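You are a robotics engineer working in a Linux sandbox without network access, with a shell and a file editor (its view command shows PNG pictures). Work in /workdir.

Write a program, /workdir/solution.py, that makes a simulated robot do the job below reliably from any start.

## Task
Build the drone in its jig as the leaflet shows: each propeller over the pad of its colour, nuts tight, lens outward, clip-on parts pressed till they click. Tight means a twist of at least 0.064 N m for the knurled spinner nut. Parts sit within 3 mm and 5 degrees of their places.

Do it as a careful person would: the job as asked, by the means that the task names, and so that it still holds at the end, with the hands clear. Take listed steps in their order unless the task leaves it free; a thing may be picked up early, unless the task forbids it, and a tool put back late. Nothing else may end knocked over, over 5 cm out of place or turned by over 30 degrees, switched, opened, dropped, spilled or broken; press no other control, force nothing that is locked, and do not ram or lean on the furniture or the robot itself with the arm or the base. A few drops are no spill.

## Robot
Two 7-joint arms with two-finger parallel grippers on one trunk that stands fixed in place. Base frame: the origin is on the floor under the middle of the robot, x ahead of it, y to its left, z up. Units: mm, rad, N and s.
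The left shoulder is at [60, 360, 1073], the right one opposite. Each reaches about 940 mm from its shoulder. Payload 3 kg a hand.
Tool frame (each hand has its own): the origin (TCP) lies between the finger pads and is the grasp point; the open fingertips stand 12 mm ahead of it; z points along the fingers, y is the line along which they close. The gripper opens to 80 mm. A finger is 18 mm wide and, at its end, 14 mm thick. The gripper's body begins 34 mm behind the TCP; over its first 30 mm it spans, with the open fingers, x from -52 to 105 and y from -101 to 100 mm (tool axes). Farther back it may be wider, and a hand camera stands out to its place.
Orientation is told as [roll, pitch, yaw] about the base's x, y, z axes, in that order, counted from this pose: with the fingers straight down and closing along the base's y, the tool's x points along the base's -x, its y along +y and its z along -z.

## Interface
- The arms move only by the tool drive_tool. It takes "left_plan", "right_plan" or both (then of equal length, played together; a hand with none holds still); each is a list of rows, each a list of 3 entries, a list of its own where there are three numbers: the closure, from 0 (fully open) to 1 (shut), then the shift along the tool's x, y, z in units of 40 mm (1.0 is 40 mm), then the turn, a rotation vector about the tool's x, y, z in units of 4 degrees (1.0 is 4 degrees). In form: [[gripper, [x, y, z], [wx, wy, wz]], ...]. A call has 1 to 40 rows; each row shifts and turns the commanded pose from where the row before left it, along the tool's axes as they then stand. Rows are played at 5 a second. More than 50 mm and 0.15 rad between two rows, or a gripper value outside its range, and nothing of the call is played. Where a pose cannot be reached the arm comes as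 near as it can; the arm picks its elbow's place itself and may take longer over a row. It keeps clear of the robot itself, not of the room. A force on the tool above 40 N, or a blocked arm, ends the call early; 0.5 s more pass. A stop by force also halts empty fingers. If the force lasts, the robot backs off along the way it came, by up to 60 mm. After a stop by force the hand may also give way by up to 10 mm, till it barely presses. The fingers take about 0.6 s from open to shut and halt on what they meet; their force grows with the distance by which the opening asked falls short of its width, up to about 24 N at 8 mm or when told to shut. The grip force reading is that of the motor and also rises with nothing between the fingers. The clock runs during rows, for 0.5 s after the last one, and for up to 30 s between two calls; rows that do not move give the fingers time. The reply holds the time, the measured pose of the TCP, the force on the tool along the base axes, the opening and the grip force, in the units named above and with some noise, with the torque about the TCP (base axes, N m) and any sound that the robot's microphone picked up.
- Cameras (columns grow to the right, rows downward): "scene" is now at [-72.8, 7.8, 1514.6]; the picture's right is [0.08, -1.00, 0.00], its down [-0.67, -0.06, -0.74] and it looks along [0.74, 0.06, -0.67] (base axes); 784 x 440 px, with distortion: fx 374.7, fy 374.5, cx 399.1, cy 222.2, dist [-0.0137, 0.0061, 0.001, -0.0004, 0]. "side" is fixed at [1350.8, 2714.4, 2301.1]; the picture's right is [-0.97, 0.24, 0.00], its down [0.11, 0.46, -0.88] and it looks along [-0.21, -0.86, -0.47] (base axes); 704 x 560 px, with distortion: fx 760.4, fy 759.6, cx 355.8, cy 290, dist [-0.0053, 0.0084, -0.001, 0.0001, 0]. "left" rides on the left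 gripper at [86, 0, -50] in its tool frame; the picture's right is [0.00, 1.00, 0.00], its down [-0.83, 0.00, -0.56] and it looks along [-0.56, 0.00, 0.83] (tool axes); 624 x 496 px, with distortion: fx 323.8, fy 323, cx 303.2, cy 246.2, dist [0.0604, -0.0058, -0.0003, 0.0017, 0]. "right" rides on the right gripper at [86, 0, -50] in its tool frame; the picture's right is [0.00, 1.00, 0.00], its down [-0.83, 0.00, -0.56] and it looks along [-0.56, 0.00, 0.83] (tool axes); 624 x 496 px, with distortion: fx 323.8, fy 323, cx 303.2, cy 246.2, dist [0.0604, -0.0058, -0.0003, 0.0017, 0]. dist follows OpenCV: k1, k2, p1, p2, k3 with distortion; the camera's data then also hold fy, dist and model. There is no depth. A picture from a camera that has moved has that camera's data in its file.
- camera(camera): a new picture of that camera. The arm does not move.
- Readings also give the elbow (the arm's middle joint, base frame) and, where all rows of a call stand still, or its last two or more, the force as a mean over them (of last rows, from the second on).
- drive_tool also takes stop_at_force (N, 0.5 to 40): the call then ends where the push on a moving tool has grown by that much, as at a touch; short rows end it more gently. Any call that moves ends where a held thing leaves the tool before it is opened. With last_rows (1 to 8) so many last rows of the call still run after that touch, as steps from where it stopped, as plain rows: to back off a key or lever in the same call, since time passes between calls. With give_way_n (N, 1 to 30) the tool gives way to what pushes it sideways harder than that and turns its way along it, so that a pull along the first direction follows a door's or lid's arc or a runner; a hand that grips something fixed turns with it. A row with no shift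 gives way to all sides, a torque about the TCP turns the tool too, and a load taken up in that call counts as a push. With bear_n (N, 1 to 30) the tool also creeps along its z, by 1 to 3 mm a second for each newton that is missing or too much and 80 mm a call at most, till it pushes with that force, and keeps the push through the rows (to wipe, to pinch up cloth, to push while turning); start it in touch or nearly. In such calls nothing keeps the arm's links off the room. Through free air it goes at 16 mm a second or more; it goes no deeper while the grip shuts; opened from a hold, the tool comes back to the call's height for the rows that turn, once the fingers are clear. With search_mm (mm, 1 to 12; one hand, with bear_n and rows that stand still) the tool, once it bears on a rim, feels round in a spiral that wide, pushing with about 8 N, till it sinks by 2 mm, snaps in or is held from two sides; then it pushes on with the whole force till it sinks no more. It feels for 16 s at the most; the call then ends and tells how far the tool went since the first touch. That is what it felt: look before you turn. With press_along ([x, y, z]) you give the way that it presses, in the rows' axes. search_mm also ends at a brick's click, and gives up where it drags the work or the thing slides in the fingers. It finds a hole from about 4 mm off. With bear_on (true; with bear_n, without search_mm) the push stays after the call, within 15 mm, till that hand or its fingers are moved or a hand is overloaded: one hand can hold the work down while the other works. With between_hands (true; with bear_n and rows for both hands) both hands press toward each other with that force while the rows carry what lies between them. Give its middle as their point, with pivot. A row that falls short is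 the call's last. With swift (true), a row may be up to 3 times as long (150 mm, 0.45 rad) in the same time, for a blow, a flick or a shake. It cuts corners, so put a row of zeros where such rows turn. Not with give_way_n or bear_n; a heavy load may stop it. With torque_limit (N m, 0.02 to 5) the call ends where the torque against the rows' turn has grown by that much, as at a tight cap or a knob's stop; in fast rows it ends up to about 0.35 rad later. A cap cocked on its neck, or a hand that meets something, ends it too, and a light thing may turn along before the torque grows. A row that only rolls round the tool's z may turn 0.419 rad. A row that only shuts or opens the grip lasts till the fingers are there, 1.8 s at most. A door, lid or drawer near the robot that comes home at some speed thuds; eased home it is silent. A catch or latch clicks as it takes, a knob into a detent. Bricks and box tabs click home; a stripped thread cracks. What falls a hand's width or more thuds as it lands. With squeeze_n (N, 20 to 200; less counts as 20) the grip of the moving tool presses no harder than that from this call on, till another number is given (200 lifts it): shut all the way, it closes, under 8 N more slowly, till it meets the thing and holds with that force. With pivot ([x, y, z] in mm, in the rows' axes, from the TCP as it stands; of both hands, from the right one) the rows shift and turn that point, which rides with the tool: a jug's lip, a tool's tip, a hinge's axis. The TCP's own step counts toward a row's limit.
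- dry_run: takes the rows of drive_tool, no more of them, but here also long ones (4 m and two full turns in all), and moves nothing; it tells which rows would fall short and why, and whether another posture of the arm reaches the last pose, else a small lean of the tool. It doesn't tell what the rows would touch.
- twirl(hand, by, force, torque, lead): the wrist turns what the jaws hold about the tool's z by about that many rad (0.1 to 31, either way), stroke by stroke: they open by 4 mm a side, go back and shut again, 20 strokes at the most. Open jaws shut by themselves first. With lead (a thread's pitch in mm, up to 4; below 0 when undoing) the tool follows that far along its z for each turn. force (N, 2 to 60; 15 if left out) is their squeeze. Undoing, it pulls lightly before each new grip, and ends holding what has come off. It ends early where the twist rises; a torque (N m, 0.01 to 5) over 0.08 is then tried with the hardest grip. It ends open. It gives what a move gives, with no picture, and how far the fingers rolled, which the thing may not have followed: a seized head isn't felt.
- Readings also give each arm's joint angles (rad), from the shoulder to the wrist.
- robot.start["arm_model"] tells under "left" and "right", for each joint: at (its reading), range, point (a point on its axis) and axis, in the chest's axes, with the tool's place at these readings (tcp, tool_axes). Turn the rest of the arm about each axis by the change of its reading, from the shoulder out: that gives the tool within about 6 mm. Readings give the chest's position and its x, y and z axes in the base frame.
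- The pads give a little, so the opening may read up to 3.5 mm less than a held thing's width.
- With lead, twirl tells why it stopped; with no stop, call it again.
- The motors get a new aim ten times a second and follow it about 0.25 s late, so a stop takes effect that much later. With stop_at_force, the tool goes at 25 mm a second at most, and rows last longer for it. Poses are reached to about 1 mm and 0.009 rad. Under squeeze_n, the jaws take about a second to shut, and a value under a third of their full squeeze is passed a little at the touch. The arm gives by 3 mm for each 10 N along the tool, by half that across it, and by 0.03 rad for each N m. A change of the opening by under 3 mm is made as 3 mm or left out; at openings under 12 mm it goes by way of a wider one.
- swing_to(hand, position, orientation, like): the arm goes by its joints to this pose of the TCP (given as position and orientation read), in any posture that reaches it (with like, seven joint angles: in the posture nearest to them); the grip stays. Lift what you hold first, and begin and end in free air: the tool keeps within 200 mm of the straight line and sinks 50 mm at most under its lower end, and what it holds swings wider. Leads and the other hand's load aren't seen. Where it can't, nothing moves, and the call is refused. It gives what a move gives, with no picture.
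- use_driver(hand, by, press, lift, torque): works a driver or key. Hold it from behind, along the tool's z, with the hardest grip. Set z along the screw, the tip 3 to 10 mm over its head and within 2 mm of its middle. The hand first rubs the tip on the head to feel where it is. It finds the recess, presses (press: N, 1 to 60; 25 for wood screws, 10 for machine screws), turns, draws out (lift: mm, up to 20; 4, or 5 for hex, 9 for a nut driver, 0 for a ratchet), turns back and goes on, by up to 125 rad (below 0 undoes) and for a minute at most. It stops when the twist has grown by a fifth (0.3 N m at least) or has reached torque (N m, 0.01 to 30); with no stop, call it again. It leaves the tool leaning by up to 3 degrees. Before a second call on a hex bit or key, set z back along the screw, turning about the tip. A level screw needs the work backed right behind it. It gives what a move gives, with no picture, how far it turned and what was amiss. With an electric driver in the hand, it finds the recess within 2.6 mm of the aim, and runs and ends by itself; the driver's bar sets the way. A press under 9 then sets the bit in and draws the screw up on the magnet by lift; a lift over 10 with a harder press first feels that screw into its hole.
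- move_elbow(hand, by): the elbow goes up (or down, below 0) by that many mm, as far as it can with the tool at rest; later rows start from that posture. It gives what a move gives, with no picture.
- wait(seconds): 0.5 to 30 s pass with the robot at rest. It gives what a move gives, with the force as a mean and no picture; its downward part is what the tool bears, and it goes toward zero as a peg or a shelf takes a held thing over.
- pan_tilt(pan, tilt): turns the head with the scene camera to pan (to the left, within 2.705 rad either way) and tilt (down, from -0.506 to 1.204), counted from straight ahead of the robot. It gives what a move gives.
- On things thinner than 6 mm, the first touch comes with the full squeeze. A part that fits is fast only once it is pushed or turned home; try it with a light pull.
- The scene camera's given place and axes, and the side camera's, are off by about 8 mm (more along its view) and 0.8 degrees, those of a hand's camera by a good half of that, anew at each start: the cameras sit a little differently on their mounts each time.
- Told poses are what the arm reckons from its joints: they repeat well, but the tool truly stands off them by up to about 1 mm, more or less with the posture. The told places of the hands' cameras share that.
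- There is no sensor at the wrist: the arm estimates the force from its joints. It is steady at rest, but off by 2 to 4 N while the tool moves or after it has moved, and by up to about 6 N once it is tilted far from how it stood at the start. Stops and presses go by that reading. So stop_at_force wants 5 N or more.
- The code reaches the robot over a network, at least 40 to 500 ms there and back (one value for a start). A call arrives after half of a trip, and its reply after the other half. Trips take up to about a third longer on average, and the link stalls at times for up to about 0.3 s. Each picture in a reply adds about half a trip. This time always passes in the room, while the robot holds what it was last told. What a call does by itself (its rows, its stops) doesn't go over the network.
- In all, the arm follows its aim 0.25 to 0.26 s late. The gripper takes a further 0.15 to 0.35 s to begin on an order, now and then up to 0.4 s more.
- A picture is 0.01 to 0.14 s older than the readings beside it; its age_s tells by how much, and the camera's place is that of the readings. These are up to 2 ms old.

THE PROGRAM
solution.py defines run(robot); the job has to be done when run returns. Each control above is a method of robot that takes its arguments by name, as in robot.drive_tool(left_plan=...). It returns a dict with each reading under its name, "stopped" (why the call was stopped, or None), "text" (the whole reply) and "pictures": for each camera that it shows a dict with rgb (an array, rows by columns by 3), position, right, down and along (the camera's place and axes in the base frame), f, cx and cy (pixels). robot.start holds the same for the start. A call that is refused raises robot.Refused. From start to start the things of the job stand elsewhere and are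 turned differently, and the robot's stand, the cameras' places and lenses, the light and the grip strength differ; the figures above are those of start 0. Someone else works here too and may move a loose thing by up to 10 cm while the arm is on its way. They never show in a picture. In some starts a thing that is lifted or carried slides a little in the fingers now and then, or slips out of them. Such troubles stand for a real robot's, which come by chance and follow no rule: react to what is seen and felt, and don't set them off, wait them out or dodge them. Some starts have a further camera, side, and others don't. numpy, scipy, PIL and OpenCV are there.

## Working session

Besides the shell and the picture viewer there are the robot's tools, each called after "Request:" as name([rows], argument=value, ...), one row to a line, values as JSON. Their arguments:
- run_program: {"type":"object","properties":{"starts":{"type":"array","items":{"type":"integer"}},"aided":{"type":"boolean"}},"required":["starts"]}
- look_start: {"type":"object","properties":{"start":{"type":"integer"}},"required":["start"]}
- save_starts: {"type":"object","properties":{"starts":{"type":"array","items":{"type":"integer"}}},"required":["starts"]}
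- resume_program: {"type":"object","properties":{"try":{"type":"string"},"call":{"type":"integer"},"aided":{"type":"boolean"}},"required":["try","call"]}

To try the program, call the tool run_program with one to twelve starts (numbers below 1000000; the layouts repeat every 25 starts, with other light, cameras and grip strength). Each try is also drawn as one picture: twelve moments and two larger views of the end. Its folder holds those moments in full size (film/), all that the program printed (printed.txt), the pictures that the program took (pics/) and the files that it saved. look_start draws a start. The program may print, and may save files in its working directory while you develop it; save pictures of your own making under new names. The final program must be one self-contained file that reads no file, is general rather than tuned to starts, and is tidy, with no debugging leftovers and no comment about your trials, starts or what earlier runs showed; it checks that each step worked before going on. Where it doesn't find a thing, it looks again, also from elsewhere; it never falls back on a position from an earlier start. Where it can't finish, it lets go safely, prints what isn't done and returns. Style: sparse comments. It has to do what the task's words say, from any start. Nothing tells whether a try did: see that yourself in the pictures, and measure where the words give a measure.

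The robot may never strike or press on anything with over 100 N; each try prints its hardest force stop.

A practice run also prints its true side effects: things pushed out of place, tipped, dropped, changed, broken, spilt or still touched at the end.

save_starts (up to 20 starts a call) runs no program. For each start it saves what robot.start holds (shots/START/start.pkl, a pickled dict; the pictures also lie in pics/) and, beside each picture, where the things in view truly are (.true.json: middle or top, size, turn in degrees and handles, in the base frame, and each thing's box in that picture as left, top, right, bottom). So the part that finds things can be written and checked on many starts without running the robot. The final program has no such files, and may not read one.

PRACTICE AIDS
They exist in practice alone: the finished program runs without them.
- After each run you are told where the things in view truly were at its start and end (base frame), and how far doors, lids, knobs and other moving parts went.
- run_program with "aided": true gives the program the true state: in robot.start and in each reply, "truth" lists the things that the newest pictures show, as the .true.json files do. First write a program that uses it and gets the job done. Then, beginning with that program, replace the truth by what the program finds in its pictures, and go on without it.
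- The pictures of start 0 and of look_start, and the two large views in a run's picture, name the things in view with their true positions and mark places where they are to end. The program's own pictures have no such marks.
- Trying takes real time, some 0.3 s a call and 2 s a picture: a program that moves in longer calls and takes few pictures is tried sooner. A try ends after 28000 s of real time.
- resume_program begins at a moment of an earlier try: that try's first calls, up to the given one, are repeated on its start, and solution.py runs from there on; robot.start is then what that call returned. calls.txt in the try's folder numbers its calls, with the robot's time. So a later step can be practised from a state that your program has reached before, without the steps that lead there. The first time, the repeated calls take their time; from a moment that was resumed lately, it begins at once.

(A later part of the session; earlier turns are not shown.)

```bash
cd /workdir && cat src/d_arm.py src/e_plan.py
```

```text
# ---------------------------------------------------------------- arms

DOWN = rigid(axes=np.diag([-1.0, 1, -1]))
PAD_MIDDLE, FINGERTIP = 3.4, 12.0
UPPER_ARM, FOREARM, MOST_STRETCH, LEAST_BEND, MOST_TWIST = 326.6, 392.8, 706, 13, 100
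STILL = [[0, 0, 0], [0, 0, 0]]


class Trouble(Exception):
    """Something went wrong that a new look and a new try may mend."""


def lean(azimuth, tilt):
    """The tool's turn with its camera toward the azimuth and its fingers leaning that way."""
    return turn(z=azimuth) @ turn(y=-tilt) @ turn(z=180) @ DOWN


def pinch(floor, tilt, back=0.0):
    """The tool, leaning toward x, with the pads round the z axis and their lowest corner at the floor."""
    height = floor + 8.6 * np.cos(np.radians(tilt)) + 9 * abs(np.sin(np.radians(tilt)))
    return shift(-back, 0, height) @ lean(0, tilt) @ shift(z=-PAD_MIDDLE)


class Posture:
    """How an arm with its elbow up stands for each of the tool's poses."""

    def __init__(self, sign, poses):
        shoulder, z = np.array([60, 360 * sign, 1073]), poses[:, :3, 2]
        crossing = poses[:, :3, 3] - 207 * z
        forearm = unit(crossing - shoulder - 200 * Z)
        for _ in range(5):
            across = unit(forearm - dot(forearm, z)[:, None] * z)
            wrist = crossing - 88 * across
            self.stretch, line = np.linalg.norm(wrist - shoulder, axis=1), unit(wrist - shoulder)
            cosine = (self.stretch ** 2 + FOREARM ** 2 - UPPER_ARM ** 2) / (2 * self.stretch * FOREARM)
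            dip = np.arccos(np.clip(cosine, -1, 1))[:, None] + np.radians(12.1)
            forearm = np.cos(dip) * line - np.sin(dip) * unit(Z - line[:, 2:] * line)
        x, sideways = poses[:, :3, 0], unit(np.cross(forearm, z))
        self.outward = unit(line * [1, 1, 0])
        self.bend = np.degrees(np.arccos(dot(forearm, z)))
        self.roll = wrap(sign * np.degrees(np.arctan2(dot(np.cross(across, x), z), -dot(across, x))) + 60) - 60
        tilt = np.degrees(np.arccos(np.clip(-z[:, 2], -1, 1)))
        self.spare_roll = np.minimum(self.roll + 206 + 0.55 * tilt, 105 - self.roll)
        self.twist = np.degrees(np.arccos(np.clip(dot(sideways, unit(np.cross(Z, forearm))), -1, 1)))
        self.spare = np.min([MOST_STRETCH - self.stretch, 1.5 * (self.bend - LEAST_BEND), 2 * self.spare_roll,
                             0.6 * (MOST_TWIST - self.twist)], axis=0)
        self.joints = np.stack([crossing + 70 * z, crossing, wrist, wrist + 70 * sideways, wrist - 70 * sideways], 1)


class Arm:
    """Keeps track of the commanded pose (aim), which is what the rows act on."""

    def __init__(self, robot, side):
        self.robot, self.side, self.sign = robot, side, 1 if side == "left" else -1
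        self.reply, self.clicks = robot.start, 0
        self.mount, self.closure, self.load = TOLD_CAMERA, 0.0, None
        self.aim = self.pose

    def read(self, name):
        return np.array(self.reply[f"{self.side}_{name}"], float)

    @property
    def pose(self):
        axes = Rotation.from_euler("xyz", self.read("orientation")).as_matrix()
        return rigid(self.read("position"), axes) @ DOWN

    @property
    def width(self):
        return float(self.read("grip_width"))

    @property
    def holds(self):
        lost = "left the tool" in str(self.reply.get("stopped"))
        return self.load is not None and not lost and self.width > max(self.load.grip.width - 6, 2)

    @property
    def lag(self):
        """How far the tool stays over its aim."""
        return self.pose[2, 3] - self.aim[2, 3]

    def look(self):
        return View(self.robot.camera(camera=self.side)["pictures"][self.side], self.pose, self.width, self.mount)

    def rows(self, poses, step=40):
        rows = []
        for pose in poses:
            spin, way = turn_between(self.aim, pose), (pose - self.aim)[:3, 3]
            only_rolls = np.abs([*spin[:2], *(way @ pose[:3, :2])]).max() < 1e-6
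            count = int(max(np.linalg.norm(way) / step, np.linalg.norm(spin) / (23.9 if only_rolls else 8.5))) + 1
            for i in range(count):
                axes = (self.aim @ turn(*spin * i / count))[:3, :3]
                rows.append([self.closure, (way @ axes / count / 40).tolist(), (spin / count / 4).tolist()])
            self.aim = pose
        return rows

    def jaw_row(self, opening):
        self.closure = float(np.clip(1 - opening / 80, 0, 1))
        return [[self.closure, *STILL]]

    def drive(self, rows, **options):
        """Plays the rows and tells whether they all ran."""
        for first in range(0, len(rows), 40):
            self.reply = self.robot.drive_tool(**{f"{self.side}_plan": rows[first:first + 40]}, **options)
            self.clicks += any(word in str(self.reply.get("heard")) for word in ("snap", "click"))
            if self.reply["stopped"]:
                self.aim = self.pose
                return False
        return True

    def resync(self):
        """Draws the aim toward the measured pose; only where nothing pushes on the tool."""
        pose = self.pose
        share = 1.0 if distance(pose, self.aim) > 1.8 else 0.35
        self.aim = nudge_about(self.aim, [*share * (pose - self.aim)[:3, 3], 0, 0, 0])
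        self.aim = self.aim @ turn(*share * turn_between(self.aim, pose))

    def move(self, *poses, step=40, **options):
        """A move through free air that has to arrive."""
        for path in (poses, poses[-1:]):
            if not self.drive(self.rows(path, step) + [[self.closure, *STILL]], **options):
                raise Trouble(f"the {self.side} arm was stopped: {self.reply['stopped']}")
            miss = distance(self.pose, poses[-1]) + 1.5 * np.linalg.norm(turn_between(self.pose, poses[-1]))
            self.resync()
            if miss < 4:
                return
            if miss > 40:
                break
            self.aim = self.pose
        self.aim = self.pose
        raise Trouble(f"the {self.side} arm fell {miss:.0f} mm short")

    def push(self, pose, step=3, **options):
        """A move that may meet something."""
        return self.drive(self.rows([pose], step), **options)

    def relax(self):
        self.push(self.pose)

    def grip(self, opening):
        self.drive(self.jaw_row(opening))
        if opening > 0:
            self.aim = self.pose

    def route(self, start, goal):
        """Poses from start to goal that keep the arm within its reach and the last joint off its stops."""
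        def swung(z):
            swing = unit(np.cross(start[:3, 2], z)) * np.arccos(np.clip(z @ start[:3, 2], -1, 1))[..., None]
            return Rotation.from_rotvec(swing).as_matrix() @ start[:3, :3]

        ends = Posture(self.sign, np.array([start, goal]))
        twist, needed = turn_between(rigid(axes=swung(goal[:3, 2])), goal)[2], self.sign * (ends.roll[0] - ends.roll[1])
        twist = needed + wrap(twist - needed)
        angle = np.hypot(twist, np.degrees(np.linalg.norm((goal - start)[:3, 2])))
        share = np.linspace(0, 1, int(max(distance(start, goal) / 36, angle / 7.8)) + 2)[:, None]
        poses = start + share[:, None] * (goal - start)
        for _ in range(15):
            poses[:, :3, 2] = unit(poses[:, :3, 2])
            posture = Posture(self.sign, poses)
            over = posture.stretch - max(MOST_STRETCH - 4, *ends.stretch)
            straight = posture.bend < min(LEAST_BEND + 4, *ends.bend) - 0.01
            poses[:, :3, 3] -= np.maximum(over, 0)[:, None] * posture.outward
            poses[:, :3, 2] -= 0.035 * straight[:, None] * posture.outward
        poses[:, :3, :3] = swung(unit(poses[:, :3, 2])) @ Rotation.from_euler("z", share * twist, True).as_matrix()
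        return poses


# ---------------------------------------------------------------- keeping clear

STRAINED = 100


def underside(x0, x1, y0, y1, z0, z1, spacing):
    """Points on those faces of a box in the tool's axes that may face down."""
    points = grid(*(np.linspace(a, b, int((b - a) / spacing) + 2) for a, b in ((x0, x1), (y0, y1), (z0, z1))))
    return points[(points[:, 0] == x0) | (points[:, 2] == z1)]


HAND = np.vstack([underside(-20, 20, -101, 101, -100, -34, 9), underside(-52, -20, -17, 17, -85, -48, 8),
                  underside(20, 106, -22, 22, -80, -34, 9)])
JOINT_RADIUS = 62
JOINT = JOINT_RADIUS * unit(underside(-1, 1, -1, 1, -1, 0, 0.4) * [1, 1, -1] - [0, 0, 0.4])


def finger_points(width, opening):
    """The room that the fingers take between holding this width and standing this far open."""
    inner, outer = (width / 2 + 3 if width else 0), opening / 2
    half = np.vstack([underside(-9, 9, inner, outer + 14, -5, 12, 3), underside(-9, 9, inner + 6, outer + 21, -14, -5, 4),
                      underside(-10, 10, inner + 9, outer + 28, -34, -14, 5)])
    return np.vstack([half, half * [1, -1, 1]])


def placed(poses, points):
    return points @ poses[:, :3, :3].transpose(0, 2, 1) + poses[:, None, :3, 3]


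class Relief:
    """The height of everything on the bench on a 2 mm grid, grown sideways by several margins."""

    def __init__(self, frame, bodies):
        self.origin, self.grown = frame[:2, 3] - [400, 640], {}
        heights = np.full((400, 640), frame[2, 3] + TABLE, np.float32)
        for shape, pose in bodies:
            normals = shape.normals @ pose[:3, :3].T
            offsets = shape.offsets + normals @ pose[:3, 3]
            for (faces, _, _), hull in zip(shape.solids, shape.hulls):
                corners = apply(pose, hull)
                cells = np.transpose(self.cells(corners))
                low, high = cells.min(0), cells.max(0) + 1
                mask = np.zeros(high - low, np.uint8)
                cv2.fillConvexPoly(mask, cv2.convexHull((cells - low)[:, ::-1].astype(np.int32)), 1)
                inside = np.argwhere(mask) + low
                upper = normals[faces][:, 2] > 0.2
                normal, offset = normals[faces][upper], offsets[faces][upper]
                roofs = (offset - (self.origin + 2 * inside) @ normal[:, :2].T + np.hypot(*normal[:, :2].T)) / normal[:, 2]
                np.maximum.at(heights, tuple(inside.T), roofs.min(1, initial=corners[:, 2].max()))
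        self.grown[0] = heights

    def cells(self, points):
        cells = np.clip(np.rint((points[..., :2] - self.origin) / 2).astype(int), 0, [399, 639])
        return cells[..., 0], cells[..., 1]

    def height(self, cells, margin=0):
        if margin not in self.grown:
            disc = cv2.getStructuringElement(cv2.MORPH_ELLIPSE, (margin + 1, margin + 1))
            self.grown[margin] = cv2.dilate(self.grown[0], disc)
        return self.grown[margin][cells]

    def gap(self, points, margin):
        return (points[..., 2] - self.height(self.cells(points), margin)).min(-1)

    def room(self, points, margins, gain=1):
        """About how far each set of points stays from everything; gain makes a gap in height count for more."""
        cells = self.cells(points)
        return np.max([np.minimum(m, gain * (points[..., 2] - self.height(cells, m)).min(-1)) for m in margins], axis=0)


def hand_points(poses, joints):
    return np.concatenate([placed(poses, HAND), (joints[:, :, None] + JOINT).reshape(len(poses), -1, 3)], axis=1)


def effort(arm, relief, poses, fingers):
    """A cost for each pose of the tool: over STRAINED near a limit, endless beyond it."""
    posture, cost = Posture(arm.sign, poses), np.full(len(poses), np.inf)
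    near = np.flatnonzero(posture.spare > -6)
    if len(near):
        tips = relief.room(placed(poses[near], fingers), (2, 4, 8), 3)
        body = relief.room(hand_points(poses[near], posture.joints[near]), (6, 12, 20))
        spare, tilt = posture.spare[near], np.degrees(np.arccos(np.clip(-poses[near, 2, 2], -1, 1)))
        own = (12 / np.maximum(tips, 1) + 36 / np.maximum(body, 1) + np.maximum(16 - spare, 0) / 6 + 0.05 * tilt
               + 0.006 * abs(posture.roll[near] + 170) + STRAINED * ((spare < 0) | (tips < 2) | (body < 4)))
        cost[near] = np.where((tips > -1) & (body > 1), own, np.inf)
    return cost


@dataclass(eq=False)
class Thing:
    part: Part
    pose: np.ndarray
    score: float = 1.0

    @property
    def kind(self):
        return self.part.kind

    @property
    def middle(self):
        return apply(self.pose, self.part.shape.middle)


@dataclass
class Carry:
    """The tool in the thing's axes: grasp as it lies, gripped once the fingers have shut, hold as last seen."""
    cost: float
    arm: Arm = None
    thing: Thing = None
    grip: Grip = None
    grasp: np.ndarray = None
    gripped: np.ndarray = None
    hold: np.ndarray = None
    target: np.ndarray = None


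def plan_carry(arms, thing, relief, targets, costs, spins):
    """The best way for one arm to take the thing and set it down in one of the target poses."""
    best = Carry(np.inf)
    for arm, grip in itertools.product(arms, thing.part.grips):
        fingers, sides = finger_points(grip.width, grip.opening), np.array([turn(z=side) for side in grip.sides])
        for floor, back, tilt in itertools.product(grip.floors, grip.backs, grip.tilts):
            extra = grip.cost + 0.1 * (floor - grip.floors[0]) + 0.08 * back
            grasps = sides @ pinch(floor, tilt, back)
            taking = effort(arm, relief, thing.pose @ grasps, fingers) + extra
            if taking.min() >= best.cost:
                continue
            holds = (turn(z=thing.part.grips[0].sides[0]) @ pinch(floor, tilt, back))[None] if spins else grasps
            setting = effort(arm, relief, (targets @ holds[:, None]).reshape(-1, 4, 4), fingers).reshape(len(holds), -1)
            total = taking[:, None] + setting + costs
            side, target = np.unravel_index(total.argmin(), total.shape)
            if total.min() < best.cost:
                hold = holds[0 if spins else side]
                best = Carry(total.min(), arm, thing, grip, grasps[side], hold, hold, targets[target])
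    return best


def plan_strokes(arms, relief, seat, grip):
    """The arm, tilt and falling azimuths with which a nut is screwed down soonest."""
    azimuths, fingers, plans = np.arange(360, 0, -4), finger_points(grip.width, grip.opening), []
    turns = np.array([seat @ turn(z=azimuth) for azimuth in azimuths])
    for arm, tilt in itertools.product(arms, range(0, 47, 2)):
        free = effort(arm, relief, turns @ pinch(grip.floors[0], tilt), fingers) < STRAINED
        runs = [int(np.argmin(np.roll(free, -first))) for first in range(len(free))]
        first, per_row = int(np.argmax(runs)), 8.4 if tilt else 23.8
        window = min(4 * (runs[first] - 1), 12 * per_row)
        if window >= 20:
            rows, middle = int(np.ceil(window / per_row)), azimuths[first] - 2 * (runs[first] - 1)
            plans.append((window / (0.4 * rows + 2.6), arm, tilt, middle + np.linspace(window, -window, rows + 1) / 2))
    if not plans:
        raise Trouble("no room to turn the nut")
    return max(plans, key=lambda plan: plan[0])[1:]


def plan_sweep(arms, relief, propeller, angle):
    """The arm and the poses with which shut fingertips push a blade round by this angle."""
    plans = []
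    bearings = np.linspace(-14 * np.sign(angle), angle, int(abs(angle) / 6) + 4)
    for arm, blade, azimuth, tilt in itertools.product(arms, (90, 270), ROUND[::3], TILTS[:7]):
        slant, axes = np.radians(tilt), lean(azimuth, tilt)
        section = apply(turn(z=azimuth), grid([-8.65 / np.cos(slant), 8.65 / np.cos(slant)], [-14.5, 14.5], [0]))
        poses = []
        for bearing in bearings:
            blade_axes = propeller @ turn(z=blade + bearing)
            behind = -np.sign(angle) * (7.4 + (section @ blade_axes[:3, 1]).max())
            depth = (4.5 + 8.65 * np.sin(slant)) / np.cos(slant)
            poses.append(shift(*apply(blade_axes, (42, behind, 5))) @ axes @ shift(z=depth - FINGERTIP))
        plans.append((effort(arm, relief, np.array(poses[::2]), finger_points(0, 0)).max() + 0.1 * tilt, arm, poses))
    cost, arm, poses = min(plans, key=lambda plan: plan[0])
    return (arm, poses) if cost < STRAINED else (None, None)


def separation(arm, poses, other):
    """How far the hand and wrist at each pose stay from those of the other arm."""
    own = np.concatenate([placed(poses, HAND[::6]), Posture(arm.sign, poses).joints], axis=1)
    theirs = np.vstack([apply(other.aim, HAND[::6]), Posture(other.sign, other.aim[None]).joints[0]])
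    radii = np.r_[np.full(len(HAND[::6]), 10), np.full(5, JOINT_RADIUS)]
    return np.array([(cdist(points, theirs) - radii - radii[:, None]).min() for points in own])
```

```bash
cd /workdir && cat src/f_bench.py
```

```text
# ---------------------------------------------------------------- the bench

MATS = [(-90, 265), (60, 265), (-90, -265), (60, -265)]
ELSEWHERE = [(-160, 0), (-160, 170), (-160, -170), (0, 130), (0, -130), (130, 0), (-160, 350), (-160, -350),
             (0, 380), (0, -380), (170, 300), (170, -300)]
SURE, LIKELY, FAINT = 0.4, 0.27, 0.17


def rests_of(part):
    """Of the turns in which a part looks the same, the one nearest to its place in the drone is taken."""
    return [turn(z=angle) for angle in span(part.period / 2, np.clip(300 / part.shape.radius, 5, 15))]


class Bench:
    """What is known to stand on the bench, and moves and looks that keep clear of it."""

    def __init__(self, robot):
        self.robot, self.arms = robot, [Arm(robot, "left"), Arm(robot, "right")]
        self.frame = self.leaflet = None
        self.loose, self.pins, self.clues = [], [], []
        self.built, self.clicked = {}, set()

    def bodies(self, *without):
        """All that stands on the bench, less the given things and steps."""
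        return ([(FRAME, self.frame), (JIG, self.frame), (LEAFLET, self.leaflet)] + self.pins
                + [(PARTS[step.kind].shape, self.frame @ pose) for step, pose in self.built.items() if step not in without]
                + [(thing.part.shape, thing.pose) for thing in self.loose if thing not in without])

    def relief(self, *without):
        return Relief(self.frame, self.bodies(*without))

    def other(self, arm):
        return self.arms[self.arms[0] is arm]

    def travel(self, arm, goal):
        """Up, across and down, as low as clears everything."""
        relief, points = self.relief(), finger_points(0, arm.width)
        if arm.load:
            points = np.vstack([points, apply(inv(arm.load.hold), arm.load.thing.part.shape.points[::3])])
        for height in self.frame[2, 3] + np.arange(0, 320, 12):
            poses = arm.route(*(raised(pose, max(height - pose[2, 3], 0)) for pose in (arm.aim, goal)))
            hand = hand_points(poses, Posture(arm.sign, poses).joints)
            if min(relief.gap(placed(poses, points), 12).min(), relief.gap(hand, 20).min()) > 12:
                break
        arm.move(poses[0], *poses, poses[-1], *np.linspace(poses[-1], goal, int(distance(poses[-1], goal) / 20) + 2)[1:])

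    def park(self, arm):
        home = shift(430, 480 * arm.sign, 1020) @ lean(40 * arm.sign, 0)
        if distance(arm.aim, home) > 20:
            self.travel(arm, home)

    def look_at(self, arm, point, reach, azimuths=ROUND[::2]):
        """A picture with the point in its middle, this far from the camera."""
        ahead = apply(arm.mount, reach * Z)
        poses = np.array([shift(*point) @ lean(azimuth, tilt) @ shift(*-ahead) for azimuth in azimuths for tilt in TILTS[:6]])
        rolling = abs(Posture(arm.sign, poses).roll - Posture(arm.sign, arm.aim[None]).roll)
        cost = effort(arm, self.relief(), poses, finger_points(0, arm.width + 20)) + 0.02 * rolling
        if cost.min() > STRAINED:
            return None
        self.travel(arm, poses[cost.argmin()])
        return arm.look()

    def find_jig(self):
        """Finds the frame and the leaflet from high up, looking round if need be."""
        views = []
        for arm in self.arms:
            view = arm.look()
            arm.mount = fit_fingers(view)
            views.append(view.remounted(arm.mount))
        frames = [find_frame(view) for view in views]
        for (x, y, azimuth), arm in itertools.product([(560, 160, 160), (420, 200, 180), (560, 300, 215)], self.arms):
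            if any(frame is not None for frame in frames):
                break
            arm.move(*arm.route(arm.aim, shift(x, y * arm.sign, 1090) @ lean(azimuth * arm.sign, 0)))
            views.append(arm.look())
            frames.append(find_frame(views[-1]))
        self.frame = next((levelled(frame) for frame in frames if frame is not None), None)
        if self.frame is None:
            raise Trouble("the frame is nowhere to be seen")
        self.leaflet = find_leaflet(views, self.frame)
        if self.leaflet is None:
            self.leaflet = shift(z=1e4)

    def get_bearings(self):
        """Learns how each camera sits on its hand from views of the frame."""
        self.find_jig()
        for arm in reversed(self.arms):
            self.park(self.other(arm))
            views = [self.look_at(arm, self.frame[:3, 3], 230, arm.sign * (middle + span(20, 10))) for middle in (180, 115, 50, -15)]
            views = [view for view in views if view]
            self.frame, _ = locate(views[0], FRAME, [self.frame], [], grid(span(16, 2), span(16, 2), span(16, 4)),
                                   [3, 3, 5, 0.1, 0.1, 2], 1.6)
            arm.mount, frame, share = calibrate(views, arm.mount, self.frame)
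            if share < 0.4:
                raise Trouble(f"the {arm.side} camera's views of the frame do not agree")
            self.frame = levelled(frame)

    def missing(self):
        wanted = Counter(step.kind for step in STEPS if step not in self.built)
        wanted.subtract(thing.kind for thing in self.loose + [arm.load.thing for arm in self.arms if arm.load])
        return +wanted

    def look_down(self, point, reach=240, azimuths=ROUND[::2]):
        """A picture of the point by the hand on its side."""
        arm = self.arms[int(point[1] < self.frame[1, 3])]
        self.park(self.other(arm))
        return self.look_at(arm, point, reach, azimuths)

    def candidates(self, view, parts):
        """Such parts as the picture may show where nothing is known to stand, best first."""
        bodies, found = [body for body in self.bodies() if body[0] not in PINS.values()], []
        relief = Relief(self.frame, bodies)
        places = apply(self.frame, grid(np.arange(TABLE_FRONT, 300, 2), span(TABLE_SIDE + 60, 2), [MAT]))
        places = places[np.linalg.norm(places - view.camera[:3, 3], axis=1) < 330]
        places = places[relief.height(relief.cells(places), 4) < places[:, 2] + 3]
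        for part in parts:
            found += [Thing(part, pose, score) for score, pose
                      in search(view, part.shape, rests_of(part), places + (part.pin or 0) * Z, bodies) if score > FAINT]
        return sorted(found, key=lambda thing: -thing.score)

    def is_news(self, thing, known):
        return thing.kind in self.missing() and all(np.linalg.norm(thing.middle - other.middle) > 12 for other in known)

    def take_stock(self):
        """Finds the parts that stand on the mats."""
        found = []
        for spot in MATS:
            view = self.look_down(apply(self.frame, (*spot, MAT)))
            if view:
                found += self.candidates(view, [PARTS[kind] for kind in self.missing()])
            for thing in sorted(found, key=lambda thing: -thing.score):
                if thing.score > (LIKELY if spot is MATS[-1] else SURE) and self.is_news(thing, self.loose):
                    self.loose.append(thing)
                    if thing.part.pin is not None:
                        self.pins.append((PINS[thing.part.pin], raised(thing.pose, -thing.part.pin)))

    def survey(self, kind):
        """Looks for the missing parts, upright or fallen: at the clues, and all round if none of this kind is known."""
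        clues, self.clues, refuted = self.clues, [], []
        spots = list(apply(self.frame, [(x, y, MAT) for x, y in MATS + ELSEWHERE]))
        if clues:
            spots.sort(key=lambda spot: np.linalg.norm(spot - clues[0]))
        for count, spot in enumerate([np.r_[clue[:2], spots[0][2]] for clue in clues] + spots):
            if not self.missing() or (count >= len(clues) and any(thing.kind == kind for thing in self.loose)):
                return
            view = self.look_down(spot)
            found = self.candidates(view, [part for kind in self.missing() for part in [PARTS[kind], *FALLEN[kind]]]) if view else []
            for thing in found[:6]:
                if thing.score > 0.8 * LIKELY and self.is_news(thing, self.loose + refuted * (thing.score < SURE)):
                    best = self.second_look(view, [other for other in found if np.linalg.norm(other.middle - thing.middle) < 20])
                    (self.loose if best.score > LIKELY else refuted).append(best)

    def second_look(self, first, rivals):
        """A picture from another side tells which of the rivals for one place is right, and how high it lies."""
        middle, back = rivals[0].middle, first.camera[:3, 3] - rivals[0].middle
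        azimuths = [azimuth for azimuth in ROUND[::2] if unit(back) @ turn(z=azimuth)[:3, 0] < 0.1]
        second, bodies = self.look_down(middle, 170, azimuths), self.bodies()
        heights = np.arange(-16, 12, 0.75)[:, None, None] * back / back[2]
        offsets = (heights + grid(span(1.5, 0.75), span(1.5, 0.75), [0])).reshape(-1, 3)
        for thing in rivals:
            if second:
                shape = thing.part.shape
                rough = shift(*offsets[sweep(second, shape, thing.pose, bodies, offsets, 0.9).argmax()]) @ thing.pose
                thing.pose, thing.score = settle([first, second], shape, rough, bodies, [2, 2, 2, 4, 4, 4])
            if tilt_of(thing.pose) < 3:
                thing.pose = levelled(thing.pose)
        return max(rivals, key=lambda thing: thing.score)

    def follow(self, view, thing):
        """Brings a loose thing's pose up to date from a close picture, if it is still there."""
        poses = [thing.pose @ turn(z=angle) for angle in (span(8, 4) if thing.part.period else [0])]
        pose, score = locate(view, thing.part.shape, poses, self.bodies(thing), grid(span(7, 0.75), span(7, 0.75), [0]),
                             [2, 2, 0.7, 0.1, 0.1, 3])
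        if score < max(FAINT, 0.5 * thing.score):
            self.forget(thing)
        else:
            thing.pose = pose

    def forget(self, thing):
        self.loose.remove(thing)
        self.clues.append(thing.middle)

    def in_plain_sight(self, view, thing):
        return (distance(view.camera, thing.pose) < 220
                and view.outline(thing.part.shape, thing.pose, self.bodies(thing), 12)[2] > 0.85)

    def follow_frame(self, view, *held):
        """Brings the frame's pose up to date from it and its motors."""
        motors = [step for step in MOTORS if step in self.built]

        def scene(numbers):
            frame = nudge_about(self.frame, numbers)
            around = [(FRAME, frame), *held] + [(PARTS[step.kind].shape, frame @ pose) for step, pose in self.built.items()]
            return [(view, FRAME, frame, around[1:])] + [(view, PARTS["motor"].shape, frame @ step.seat, around) for step in motors]

        offsets = grid(span(6, 0.75), span(6, 0.75), [0])
        rough = offsets[sum(sweep(*sight, offsets, 2.0) for sight in scene(np.zeros(6))).argmax()]
        fits = [refine(scene, [2, 2, 0.7, 0.05, 0.05, 0.4], (6, 4, 3, 2), start) for start in (0, [*rough, 0, 0, 0])]
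        numbers, share = max(fits, key=lambda fit: fit[1])
        if share < 0.3:
            raise Trouble("the frame does not show where it was")
        self.frame = levelled(nudge_about(self.frame, numbers))

    def follow_load(self, view, load):
        """Fits the held part, which may have slid down or swung about the pads, and returns its pose."""
        shape, others, expected = load.thing.part.shape, self.bodies(), view.tool @ inv(load.gripped)
        pads = shift(*apply(view.tool, PAD_MIDDLE * Z)) @ turn(z=np.degrees(np.arctan2(view.tool[1, 0], view.tool[0, 0])))
        spins = "propeller" in load.thing.kind
        spread = np.array([1.5, 0.6, 1.5, 0.5, 2, 8 if spins else 1.5])

        def moved(numbers):
            return pads @ nudge(numbers) @ inv(pads) @ expected

        offsets, guesses = grid(span(5, 1), span(1, 1), np.arange(-9, 4)), []
        for swing, spin in itertools.product(span(16, 8), span(18, 6) if spins else [0]):
            numbers = np.c_[offsets, np.tile([0, swing, spin], (len(offsets), 1))]
            scores = sweep(view, shape, moved([0, 0, 0, 0, swing, spin]), others, offsets @ pads[:3, :3].T, 2.0, 100)
            scores *= 1 - 0.02 * np.linalg.norm(numbers / spread, axis=1)
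            guesses.append((scores.max(), numbers[scores.argmax()]))
        fits = [refine(lambda numbers: [(view, shape, moved(numbers), others)], np.hypot(spread, start / 2), start=start)
                for start in (np.zeros(6), max(guesses, key=lambda pair: pair[0])[1])]
        numbers, share = max(fits, key=lambda fit: fit[1] - 0.03 * np.linalg.norm(fit[0] / spread))
        if share > 0.3:
            load.hold = inv(moved(numbers)) @ view.tool
        return view.tool @ inv(load.hold)

    def gauge(self, view, step):
        """How far a fitted part stands over its seat; one that is not there is struck off."""
        self.follow_frame(view)
        part, expected = PARTS[step.kind], self.built[step]
        seated = self.frame @ step.seat @ turn(z=yaw_of(expected))
        poses = [seated @ turn(z=angle) for angle in (span(90, 4) if step.spins and part.period else [0])]
        play = 0.15 if step.spins else 0.5
        pose, score = locate(view, part.shape, poses, self.bodies(step), grid([0], [0], np.arange(0, step.entry + 1, 0.5)),
                             [play, play, 3, 0.3, 0.3, 2], 1.1)
        if score < FAINT:
            del self.built[step]
            raise Trouble(f"the {step.name} is not on its seat")
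        self.built[step] = inv(self.frame) @ levelled(pose)
        return (self.built[step] - step.seat)[2, 3]
```

```bash
cd /workdir && cat src/g_job.py
```

```text
# ---------------------------------------------------------------- the job

SPARE_PLACES = [(-160, 0), (-175, -55), (-175, 55), (-200, 0), (-205, -85), (-205, 85)]
ATTEMPTS, MOST_PUSH, MOST_TURNS = 6, 32, 13
EASY, DETOUR = 23, 10


class Job(Bench):
    def plan(self, things, targets, costs, spins, *without):
        carries = [plan_carry(self.arms, thing, self.relief(thing, *without), targets, costs, spins) for thing in things]
        return min(carries, key=lambda carry: carry.cost)

    def seat_targets(self, step):
        """The poses that the part may take on its seat, and a cost for each: blades are best set crosswise,
        but not where they would overhang parts that are still to be fetched."""
        angles = np.array(ROUND if step.spins else [0])
        targets, costs = np.array([self.frame @ step.seat @ turn(z=angle) for angle in angles]), np.zeros(len(angles))
        if "propeller" in step.kind:
            askew, tips = abs(wrap(angles, 180)), placed(targets, np.array([(0, 60, 0), (0, -60, 0)]))
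            costs += 0.02 * askew + 2 * (askew > 0)
            for thing in self.loose:
                costs += 0.15 * np.maximum(105 - np.linalg.norm(tips[..., :2] - thing.pose[:2, 3], axis=2).min(1), 0)
        return targets, costs - costs.min()

    def spare_targets(self, thing):
        """Poses on the bare table in front of the jig, and a cost for each. A fallen part is best stood up,
        at least so far that it drops on to its foot."""
        shape, ways = thing.part.shape, [(np.eye(4), 0)]
        if thing.part.rest is not None:
            foot, upright = thing.part.rest[:3, 3], PARTS[thing.kind].shape
            tipping = np.degrees(np.arctan2(foot[2], upright.middle[2]))
            ways = [(shift(-shape.middle[0]), 60)] + [(turn(y=askew - 90) @ shift(*-foot), 0.3 * askew)
                                                      for askew in (0, 10, 20, 26) if askew < 0.72 * tipping]
        relief, targets, costs = self.relief(thing), [], []
        for place, angle, (way, cost) in itertools.product(SPARE_PLACES, ROUND[::2], ways):
            pose = shift(*place, TABLE - shape.lowest(way)) @ turn(z=angle) @ way
            points = apply(pose, shape.points[::4])
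            if points[:, 0].min() > TABLE_FRONT + 10 and relief.gap(apply(self.frame, points), 20) > -1:
                targets.append(self.frame @ pose)
                costs.append(cost + 0.05 * np.linalg.norm(np.subtract(place, SPARE_PLACES[0])))
        if not targets:
            raise Trouble("there is no room on the table")
        return np.array(targets), np.array(costs)

    def plan_aside(self, thing, *without):
        return self.plan([thing], *self.spare_targets(thing), not thing.part.period, *without)

    def plan_way(self, step, things, *without):
        """The cost of getting one of the things to the step's seat, the first carry, and whether that ends there:
        where no hand suits both ends, the part goes by way of the table."""
        if things[0].part.rest is not None:
            aside = self.plan_aside(things[0], *without)
            return aside.cost - 30, aside, False
        goal = *self.seat_targets(step), step.spins
        direct = self.plan(things, *goal, *without)
        if direct.cost > EASY:
            aside = min((self.plan_aside(thing, *without) for thing in things), key=lambda carry: carry.cost)
            if aside.arm:
                onward = self.plan([Thing(aside.thing.part, aside.target)], *goal, aside.thing, *without)
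                if max(aside.cost, onward.cost) + DETOUR < direct.cost:
                    return max(aside.cost, onward.cost) + DETOUR, aside, False
        return direct.cost, direct, True

    def fetch(self, step):
        """Takes the step's part, after moving to the table what is in the way, and returns the arm that holds it."""
        for _ in range(6):
            self.survey(step.kind)
            things = [thing for thing in self.loose if thing.kind == step.kind]
            if not things:
                raise Trouble(f"no {step.kind} is to be seen")
            things = [thing for thing in things if thing.part.rest is not None][:1] or things
            cost, carry, direct = self.plan_way(step, things)
            for other in self.loose:
                if cost > EASY and other not in things and distance(other.pose, (carry.thing or things[0]).pose) < 130:
                    aside = self.plan_aside(other)
                    detour = max(aside.cost, self.plan_way(step, things, other)[0]) + DETOUR
                    if detour < cost:
                        cost, carry, direct = detour, aside, False
            if not carry.arm:
                break
            self.take(carry)
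            if direct:
                return carry.arm
            self.set_aside(carry.arm)
        raise Trouble(f"the {step.kind} is out of reach")

    def take(self, carry):
        arm, thing, planned = carry.arm, carry.thing, carry.thing.pose
        clear = thing.part.shape.highest(planned) + 27 - (planned @ carry.grasp)[2, 3]
        self.park(self.other(arm))
        arm.grip(carry.grip.opening)
        self.travel(arm, raised(thing.pose @ carry.grasp, clear))
        for _ in range(3):
            view, before = arm.look(), thing.pose
            for other in list(self.loose):
                if other is thing or self.in_plain_sight(view, other):
                    self.follow(view, other)
            if thing not in self.loose or distance(thing.pose, planned) > 12:
                raise Trouble(f"the {thing.kind} is not where it was")
            arm.move(raised(thing.pose @ carry.grasp, clear))
            if distance(thing.pose, before) < 3:
                break
        arm.push(thing.pose @ carry.grasp, 8, stop_at_force=14)
        if distance(arm.pose, thing.pose @ carry.grasp) > 6:
            self.forget(thing)
            raise Trouble(f"the fingers met something at the {thing.kind}")
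        if arm.lag > 2:
            arm.relax()
        arm.grip(0)
        if not -4 < arm.width - carry.grip.width < 2.5:
            self.forget(thing)
            raise Trouble(f"the fingers shut to {arm.width:.0f} mm on the {thing.kind}")
        self.loose.remove(thing)
        arm.load = carry
        arm.move(raised(arm.aim, 22), step=12)

    def lower(self, arm, goal):
        """Straight down to the goal in short steps; tells whether nothing held the tool up."""
        drop = arm.aim[2, 3] - goal[2, 3]
        for height in np.linspace(drop, 0, int(drop / 8) + 2)[1:]:
            if not arm.push(raised(goal, height), 4) or arm.lag > 3.5:
                arm.relax()
                return False
        return True

    def let_go(self, arm):
        load, arm.load = arm.load, None
        arm.grip(load.grip.opening)
        arm.move(raised(arm.aim, load.thing.part.shape.highest(arm.aim @ inv(load.hold)) + 27 - arm.aim[2, 3]), step=15)

    def set_aside(self, arm):
        load = arm.load
        targets, costs = self.spare_targets(load.thing)
        fingers = finger_points(load.grip.width, load.grip.opening)
        target = targets[(np.minimum(effort(arm, self.relief(), targets @ load.hold, fingers), 1e3) + costs).argmin()]
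        self.travel(arm, raised(target @ load.hold, 16))
        self.follow_load(arm.look(), load)
        arm.move(raised(target @ load.hold, 7), step=10)
        self.lower(arm, raised(target @ load.hold, -1))
        arm.relax()
        self.let_go(arm)
        thing = Thing(load.thing.part, target, load.thing.score)
        if tilt_of(target) > 45:
            upright = levelled(target @ thing.part.rest)
            thing = Thing(PARTS[thing.kind], raised(upright, self.frame[2, 3] + TABLE - upright[2, 3]), thing.score)
        self.loose.append(thing)
        self.follow(arm.look(), thing)

    def sight_load(self, arm):
        """Looks at the held part and the frame together and returns the part's pose in the frame's axes."""
        view = arm.look()
        if not arm.holds:
            raise Trouble(f"the {arm.load.thing.kind} has slipped out")
        pose = self.follow_load(view, arm.load)
        self.follow_frame(view, (arm.load.thing.part.shape, pose))
        return inv(self.frame) @ pose

    def line_up(self, arm, step):
        """Brings the held part over its seat and returns the pose that it is to take there."""
        load, fingers = arm.load, finger_points(arm.load.grip.width, arm.load.grip.opening)
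        for _ in range(4):
            targets, costs = self.seat_targets(step)
            costs = costs + effort(arm, self.relief(), targets @ load.hold, fingers)
            costs += 0.05 * abs(wrap([yaw_of(target) - yaw_of(load.target) for target in targets]))
            if np.isinf(costs.min()):
                raise Trouble(f"the {step.kind} sits badly in the fingers")
            load.target = targets[costs.argmin()]
            seat = inv(self.frame) @ load.target
            self.travel(arm, raised(load.target @ load.hold, step.entry + 12))
            pose = self.sight_load(arm)
            if np.linalg.norm((pose - seat)[:2, 3]) < 3 and np.linalg.norm(turn_between(pose, seat)) < 4:
                break
        return seat

    def fit(self, step):
        """Carries the part to its seat, lowers it on its guides and clicks it home if it clips on."""
        arm, part = self.fetch(step), PARTS[step.kind]
        for miss in [(0, 0), (0, 0), (1.5, 0), (-1.5, 0), (0, 1.5), (0, -1.5)]:
            seat = self.line_up(arm, step)
            goal, clicks = shift(*miss) @ self.frame @ seat @ arm.load.hold, arm.clicks
            arm.move(raised(goal, step.entry + 4), step=10)
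            self.lower(arm, raised(goal, max(part.proud - 4, 0.3)))
            if arm.clicks > clicks or (arm.pose - goal)[2, 3] < part.proud or (self.sight_load(arm) - seat)[2, 3] < part.proud:
                break
            arm.move(raised(goal, step.entry + 12), step=12)
        else:
            raise Trouble(f"the {step.name} does not go on")
        if part.clicks:
            self.press(arm, step, clicks)
        self.built[step] = seat
        self.let_go(arm)
        self.gauge(arm.look(), step)

    def press(self, arm, step, clicks):
        """Pushes down harder and harder till there are more clicks than this, giving way to the side."""
        helper = self.other(arm) if step.kind == "antenna" else None
        if helper:
            self.hold_down(helper)
        start, idle = arm.pose[2, 3], arm.read("ft_force")
        for _ in range(20):
            force = arm.read("ft_force") - idle
            if arm.clicks > clicks or force[2] > MOST_PUSH or start - arm.pose[2, 3] > PARTS[step.kind].proud + 2.5:
                break
            if not arm.push(shift(*0.15 * force[:2], -2) @ arm.aim):
                break
        if arm.clicks > clicks:
            self.clicked.add(step)
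        arm.relax()
        if helper:
            helper.relax()
            helper.grip(helper.width + 13)
            helper.move(raised(helper.aim, 26), step=15)
            self.park(helper)

    def hold_down(self, arm):
        """This arm grips a near nut, so that the frame can't tip under the other's push on its tail."""
        grip, ways = PARTS["nut"].grips[0], []
        for step in NUTS[2:]:
            poses = np.array([self.frame @ step.seat @ turn(z=azimuth) @ pinch(grip.floors[0] + 1, tilt)
                              for azimuth in ROUND for tilt in TILTS])
            costs = effort(arm, self.relief(step), poses, finger_points(grip.width, grip.opening))
            free = costs < STRAINED
            ways += zip(costs[free], separation(arm, poses[free], self.other(arm)), poses[free])
        _, gap, pose = min(ways, key=lambda way: way[0] + 600 / max(way[1], 1), default=(0, 0, None))
        if gap < 8:
            raise Trouble("there is no room to hold the frame down")
        arm.grip(grip.opening)
        self.travel(arm, raised(pose, 26))
        arm.move(pose, step=10)
        arm.grip(0)
        arm.push(raised(arm.aim, -2))

    def press_home(self, step):
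        """Shut fingertips finish what the grip could not."""
        top = self.frame @ self.built[step] @ shift(z=PARTS[step.kind].shape.highest(np.eye(4)))
        poses = np.array([top @ lean(azimuth, tilt) @ shift(8 * (tilt > 0), 0, -FINGERTIP)
                          for azimuth in ROUND for tilt in TILTS])
        costs = np.array([effort(arm, self.relief(step), poses, finger_points(0, 0)) for arm in self.arms])
        side, best = np.unravel_index((costs + 0.6 * np.tile(TILTS, len(ROUND))).argmin(), costs.shape)
        if costs[side, best] > STRAINED:
            raise Trouble(f"there is no room to press on the {step.name}")
        arm = self.arms[side]
        self.park(self.other(arm))
        arm.grip(0)
        self.travel(arm, raised(poses[best], 12))
        arm.push(poses[best])
        self.press(arm, step, arm.clicks)
        arm.move(raised(arm.aim, 20), step=15)
        arm.grip(50)
        if self.gauge(arm.look(), step) > 0.9 and step not in self.clicked:
            raise Trouble(f"the {step.name} does not go home")

    def align(self, step):
        """Turns a propeller's blades crosswise, as the leaflet draws them."""
        for _ in range(4):
            askew = wrap(yaw_of(self.built[step]), 180)
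            if abs(askew) < 3.2:
                return
            for angle in (-askew, 180 * np.sign(askew) - askew):
                arm, poses = plan_sweep(self.arms, self.relief(step), self.frame @ self.built[step], angle)
                if arm:
                    break
            else:
                return
            self.park(self.other(arm))
            arm.grip(0)
            self.travel(arm, raised(poses[0], 24))
            arm.move(poses[0], step=10)
            arm.drive(arm.rows(poses[1:-2], 6) + arm.rows(poses[-2:], 1.5), stop_at_force=12)
            arm.move(poses[-3], raised(poses[-3], 40), step=15)
            arm.grip(60)
            self.gauge(arm.look(), step)

    def tighten(self, step):
        """Turns the nut stroke by stroke till the pictures show that a whole further turn sinks it no more."""
        self.install(step)
        self.align(PROPELLERS[NUTS.index(step)])
        grip = PARTS["nut"].grips[0]
        arm, tilt, azimuths = plan_strokes(self.arms, self.relief(step), self.frame @ step.seat, grip)
        stroke = azimuths[0] - azimuths[-1]

        def at(azimuth, rise):
            return self.frame @ step.seat @ turn(z=azimuth) @ pinch(grip.floors[0] + max(rise, 0), tilt)

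        self.park(self.other(arm))
        arm.grip(grip.opening)
        self.travel(arm, raised(at(azimuths[0], PARTS["nut"].proud), 24))
        rise = self.gauge(arm.look(), step)
        arm.move(at(azimuths[0], rise), step=8)
        rise, turned = self.gauge(arm.look(), step), 0
        needed = 360 * (rise / NUT_LEAD + 1)
        while True:
            before = rise
            for _ in range(int(np.ceil(400 / stroke))):
                press = 0.7 * (turned < 360)
                heights = rise - press - NUT_LEAD * (azimuths[0] - azimuths) / 360
                rows = arm.rows([at(azimuths[0], rise)]) + arm.jaw_row(0)
                rows += arm.rows([*map(at, azimuths[1:], heights[1:]), at(azimuths[-1], heights[-1])])
                rise, turned = rise - NUT_LEAD * stroke / 360, turned + stroke
                rows += arm.jaw_row(grip.opening) + arm.rows([at(azimuth, rise) for azimuth in azimuths[-2::-1]])
                if not arm.drive(rows):
                    raise Trouble(f"turning the {step.name} was stopped: {arm.reply['stopped']}")
                arm.aim = arm.pose
            rise = self.gauge(arm.look(), step)
            if turned > needed and rise < 1.2 and before - rise < 0.35:
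                break
            if turned > 360 * MOST_TURNS:
                raise Trouble(f"the {step.name} does not go down")
        arm.move(raised(arm.aim, 30), step=15)

    def install(self, step):
        if step not in self.built:
            self.fit(step)
        if PARTS[step.kind].clicks and step not in self.clicked:
            self.press_home(step)
        elif step.kind != "nut" and (self.built[step] - step.seat)[2, 3] > 2.5:
            self.press_home(step)

    def recover(self):
        """Frees both hands; a part that is still held is set down on the table."""
        for arm in self.arms:
            arm.aim = arm.pose
            if arm.load and not arm.holds:
                self.clues += [arm.pose[:3, 3], arm.load.thing.pose[:3, 3]]
                arm.load = None
            if not arm.load and arm.closure == 1:
                arm.grip(arm.width + 12)
            if arm.pose[2, 3] < self.frame[2, 3] + 100:
                arm.move(raised(arm.aim, 45), step=15)
        for arm in self.arms:
            if arm.load:
                self.park(self.other(arm))
                self.set_aside(arm)

    def persist(self, action, *arguments):
        for attempt in range(ATTEMPTS):
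            try:
                if attempt and self.frame is not None:
                    self.recover()
                return action(*arguments)
            except (Trouble, self.robot.Refused) as trouble:
                print(f"{trouble}.")
        raise Trouble("no try helped")


def run(robot):
    job = Job(robot)
    to_do = [(job.install, step) for step in STEPS]
    after_nuts = STEPS.index(NUTS[-1]) + 1
    to_do[after_nuts:after_nuts] = [(job.tighten, step) for step in NUTS]
    try:
        job.persist(job.get_bearings)
        job.persist(job.take_stock)
        while to_do:
            job.persist(*to_do[0])
            to_do.pop(0)
        print("The drone is built.")
    except Trouble:
        print("Not done:", ", ".join(f"{action.__name__} {step.name}" for action, step in to_do))
    with contextlib.suppress(Trouble):
        if job.frame is not None:
            job.persist(job.recover)
            for arm in job.arms:
                job.persist(job.park, arm)
```

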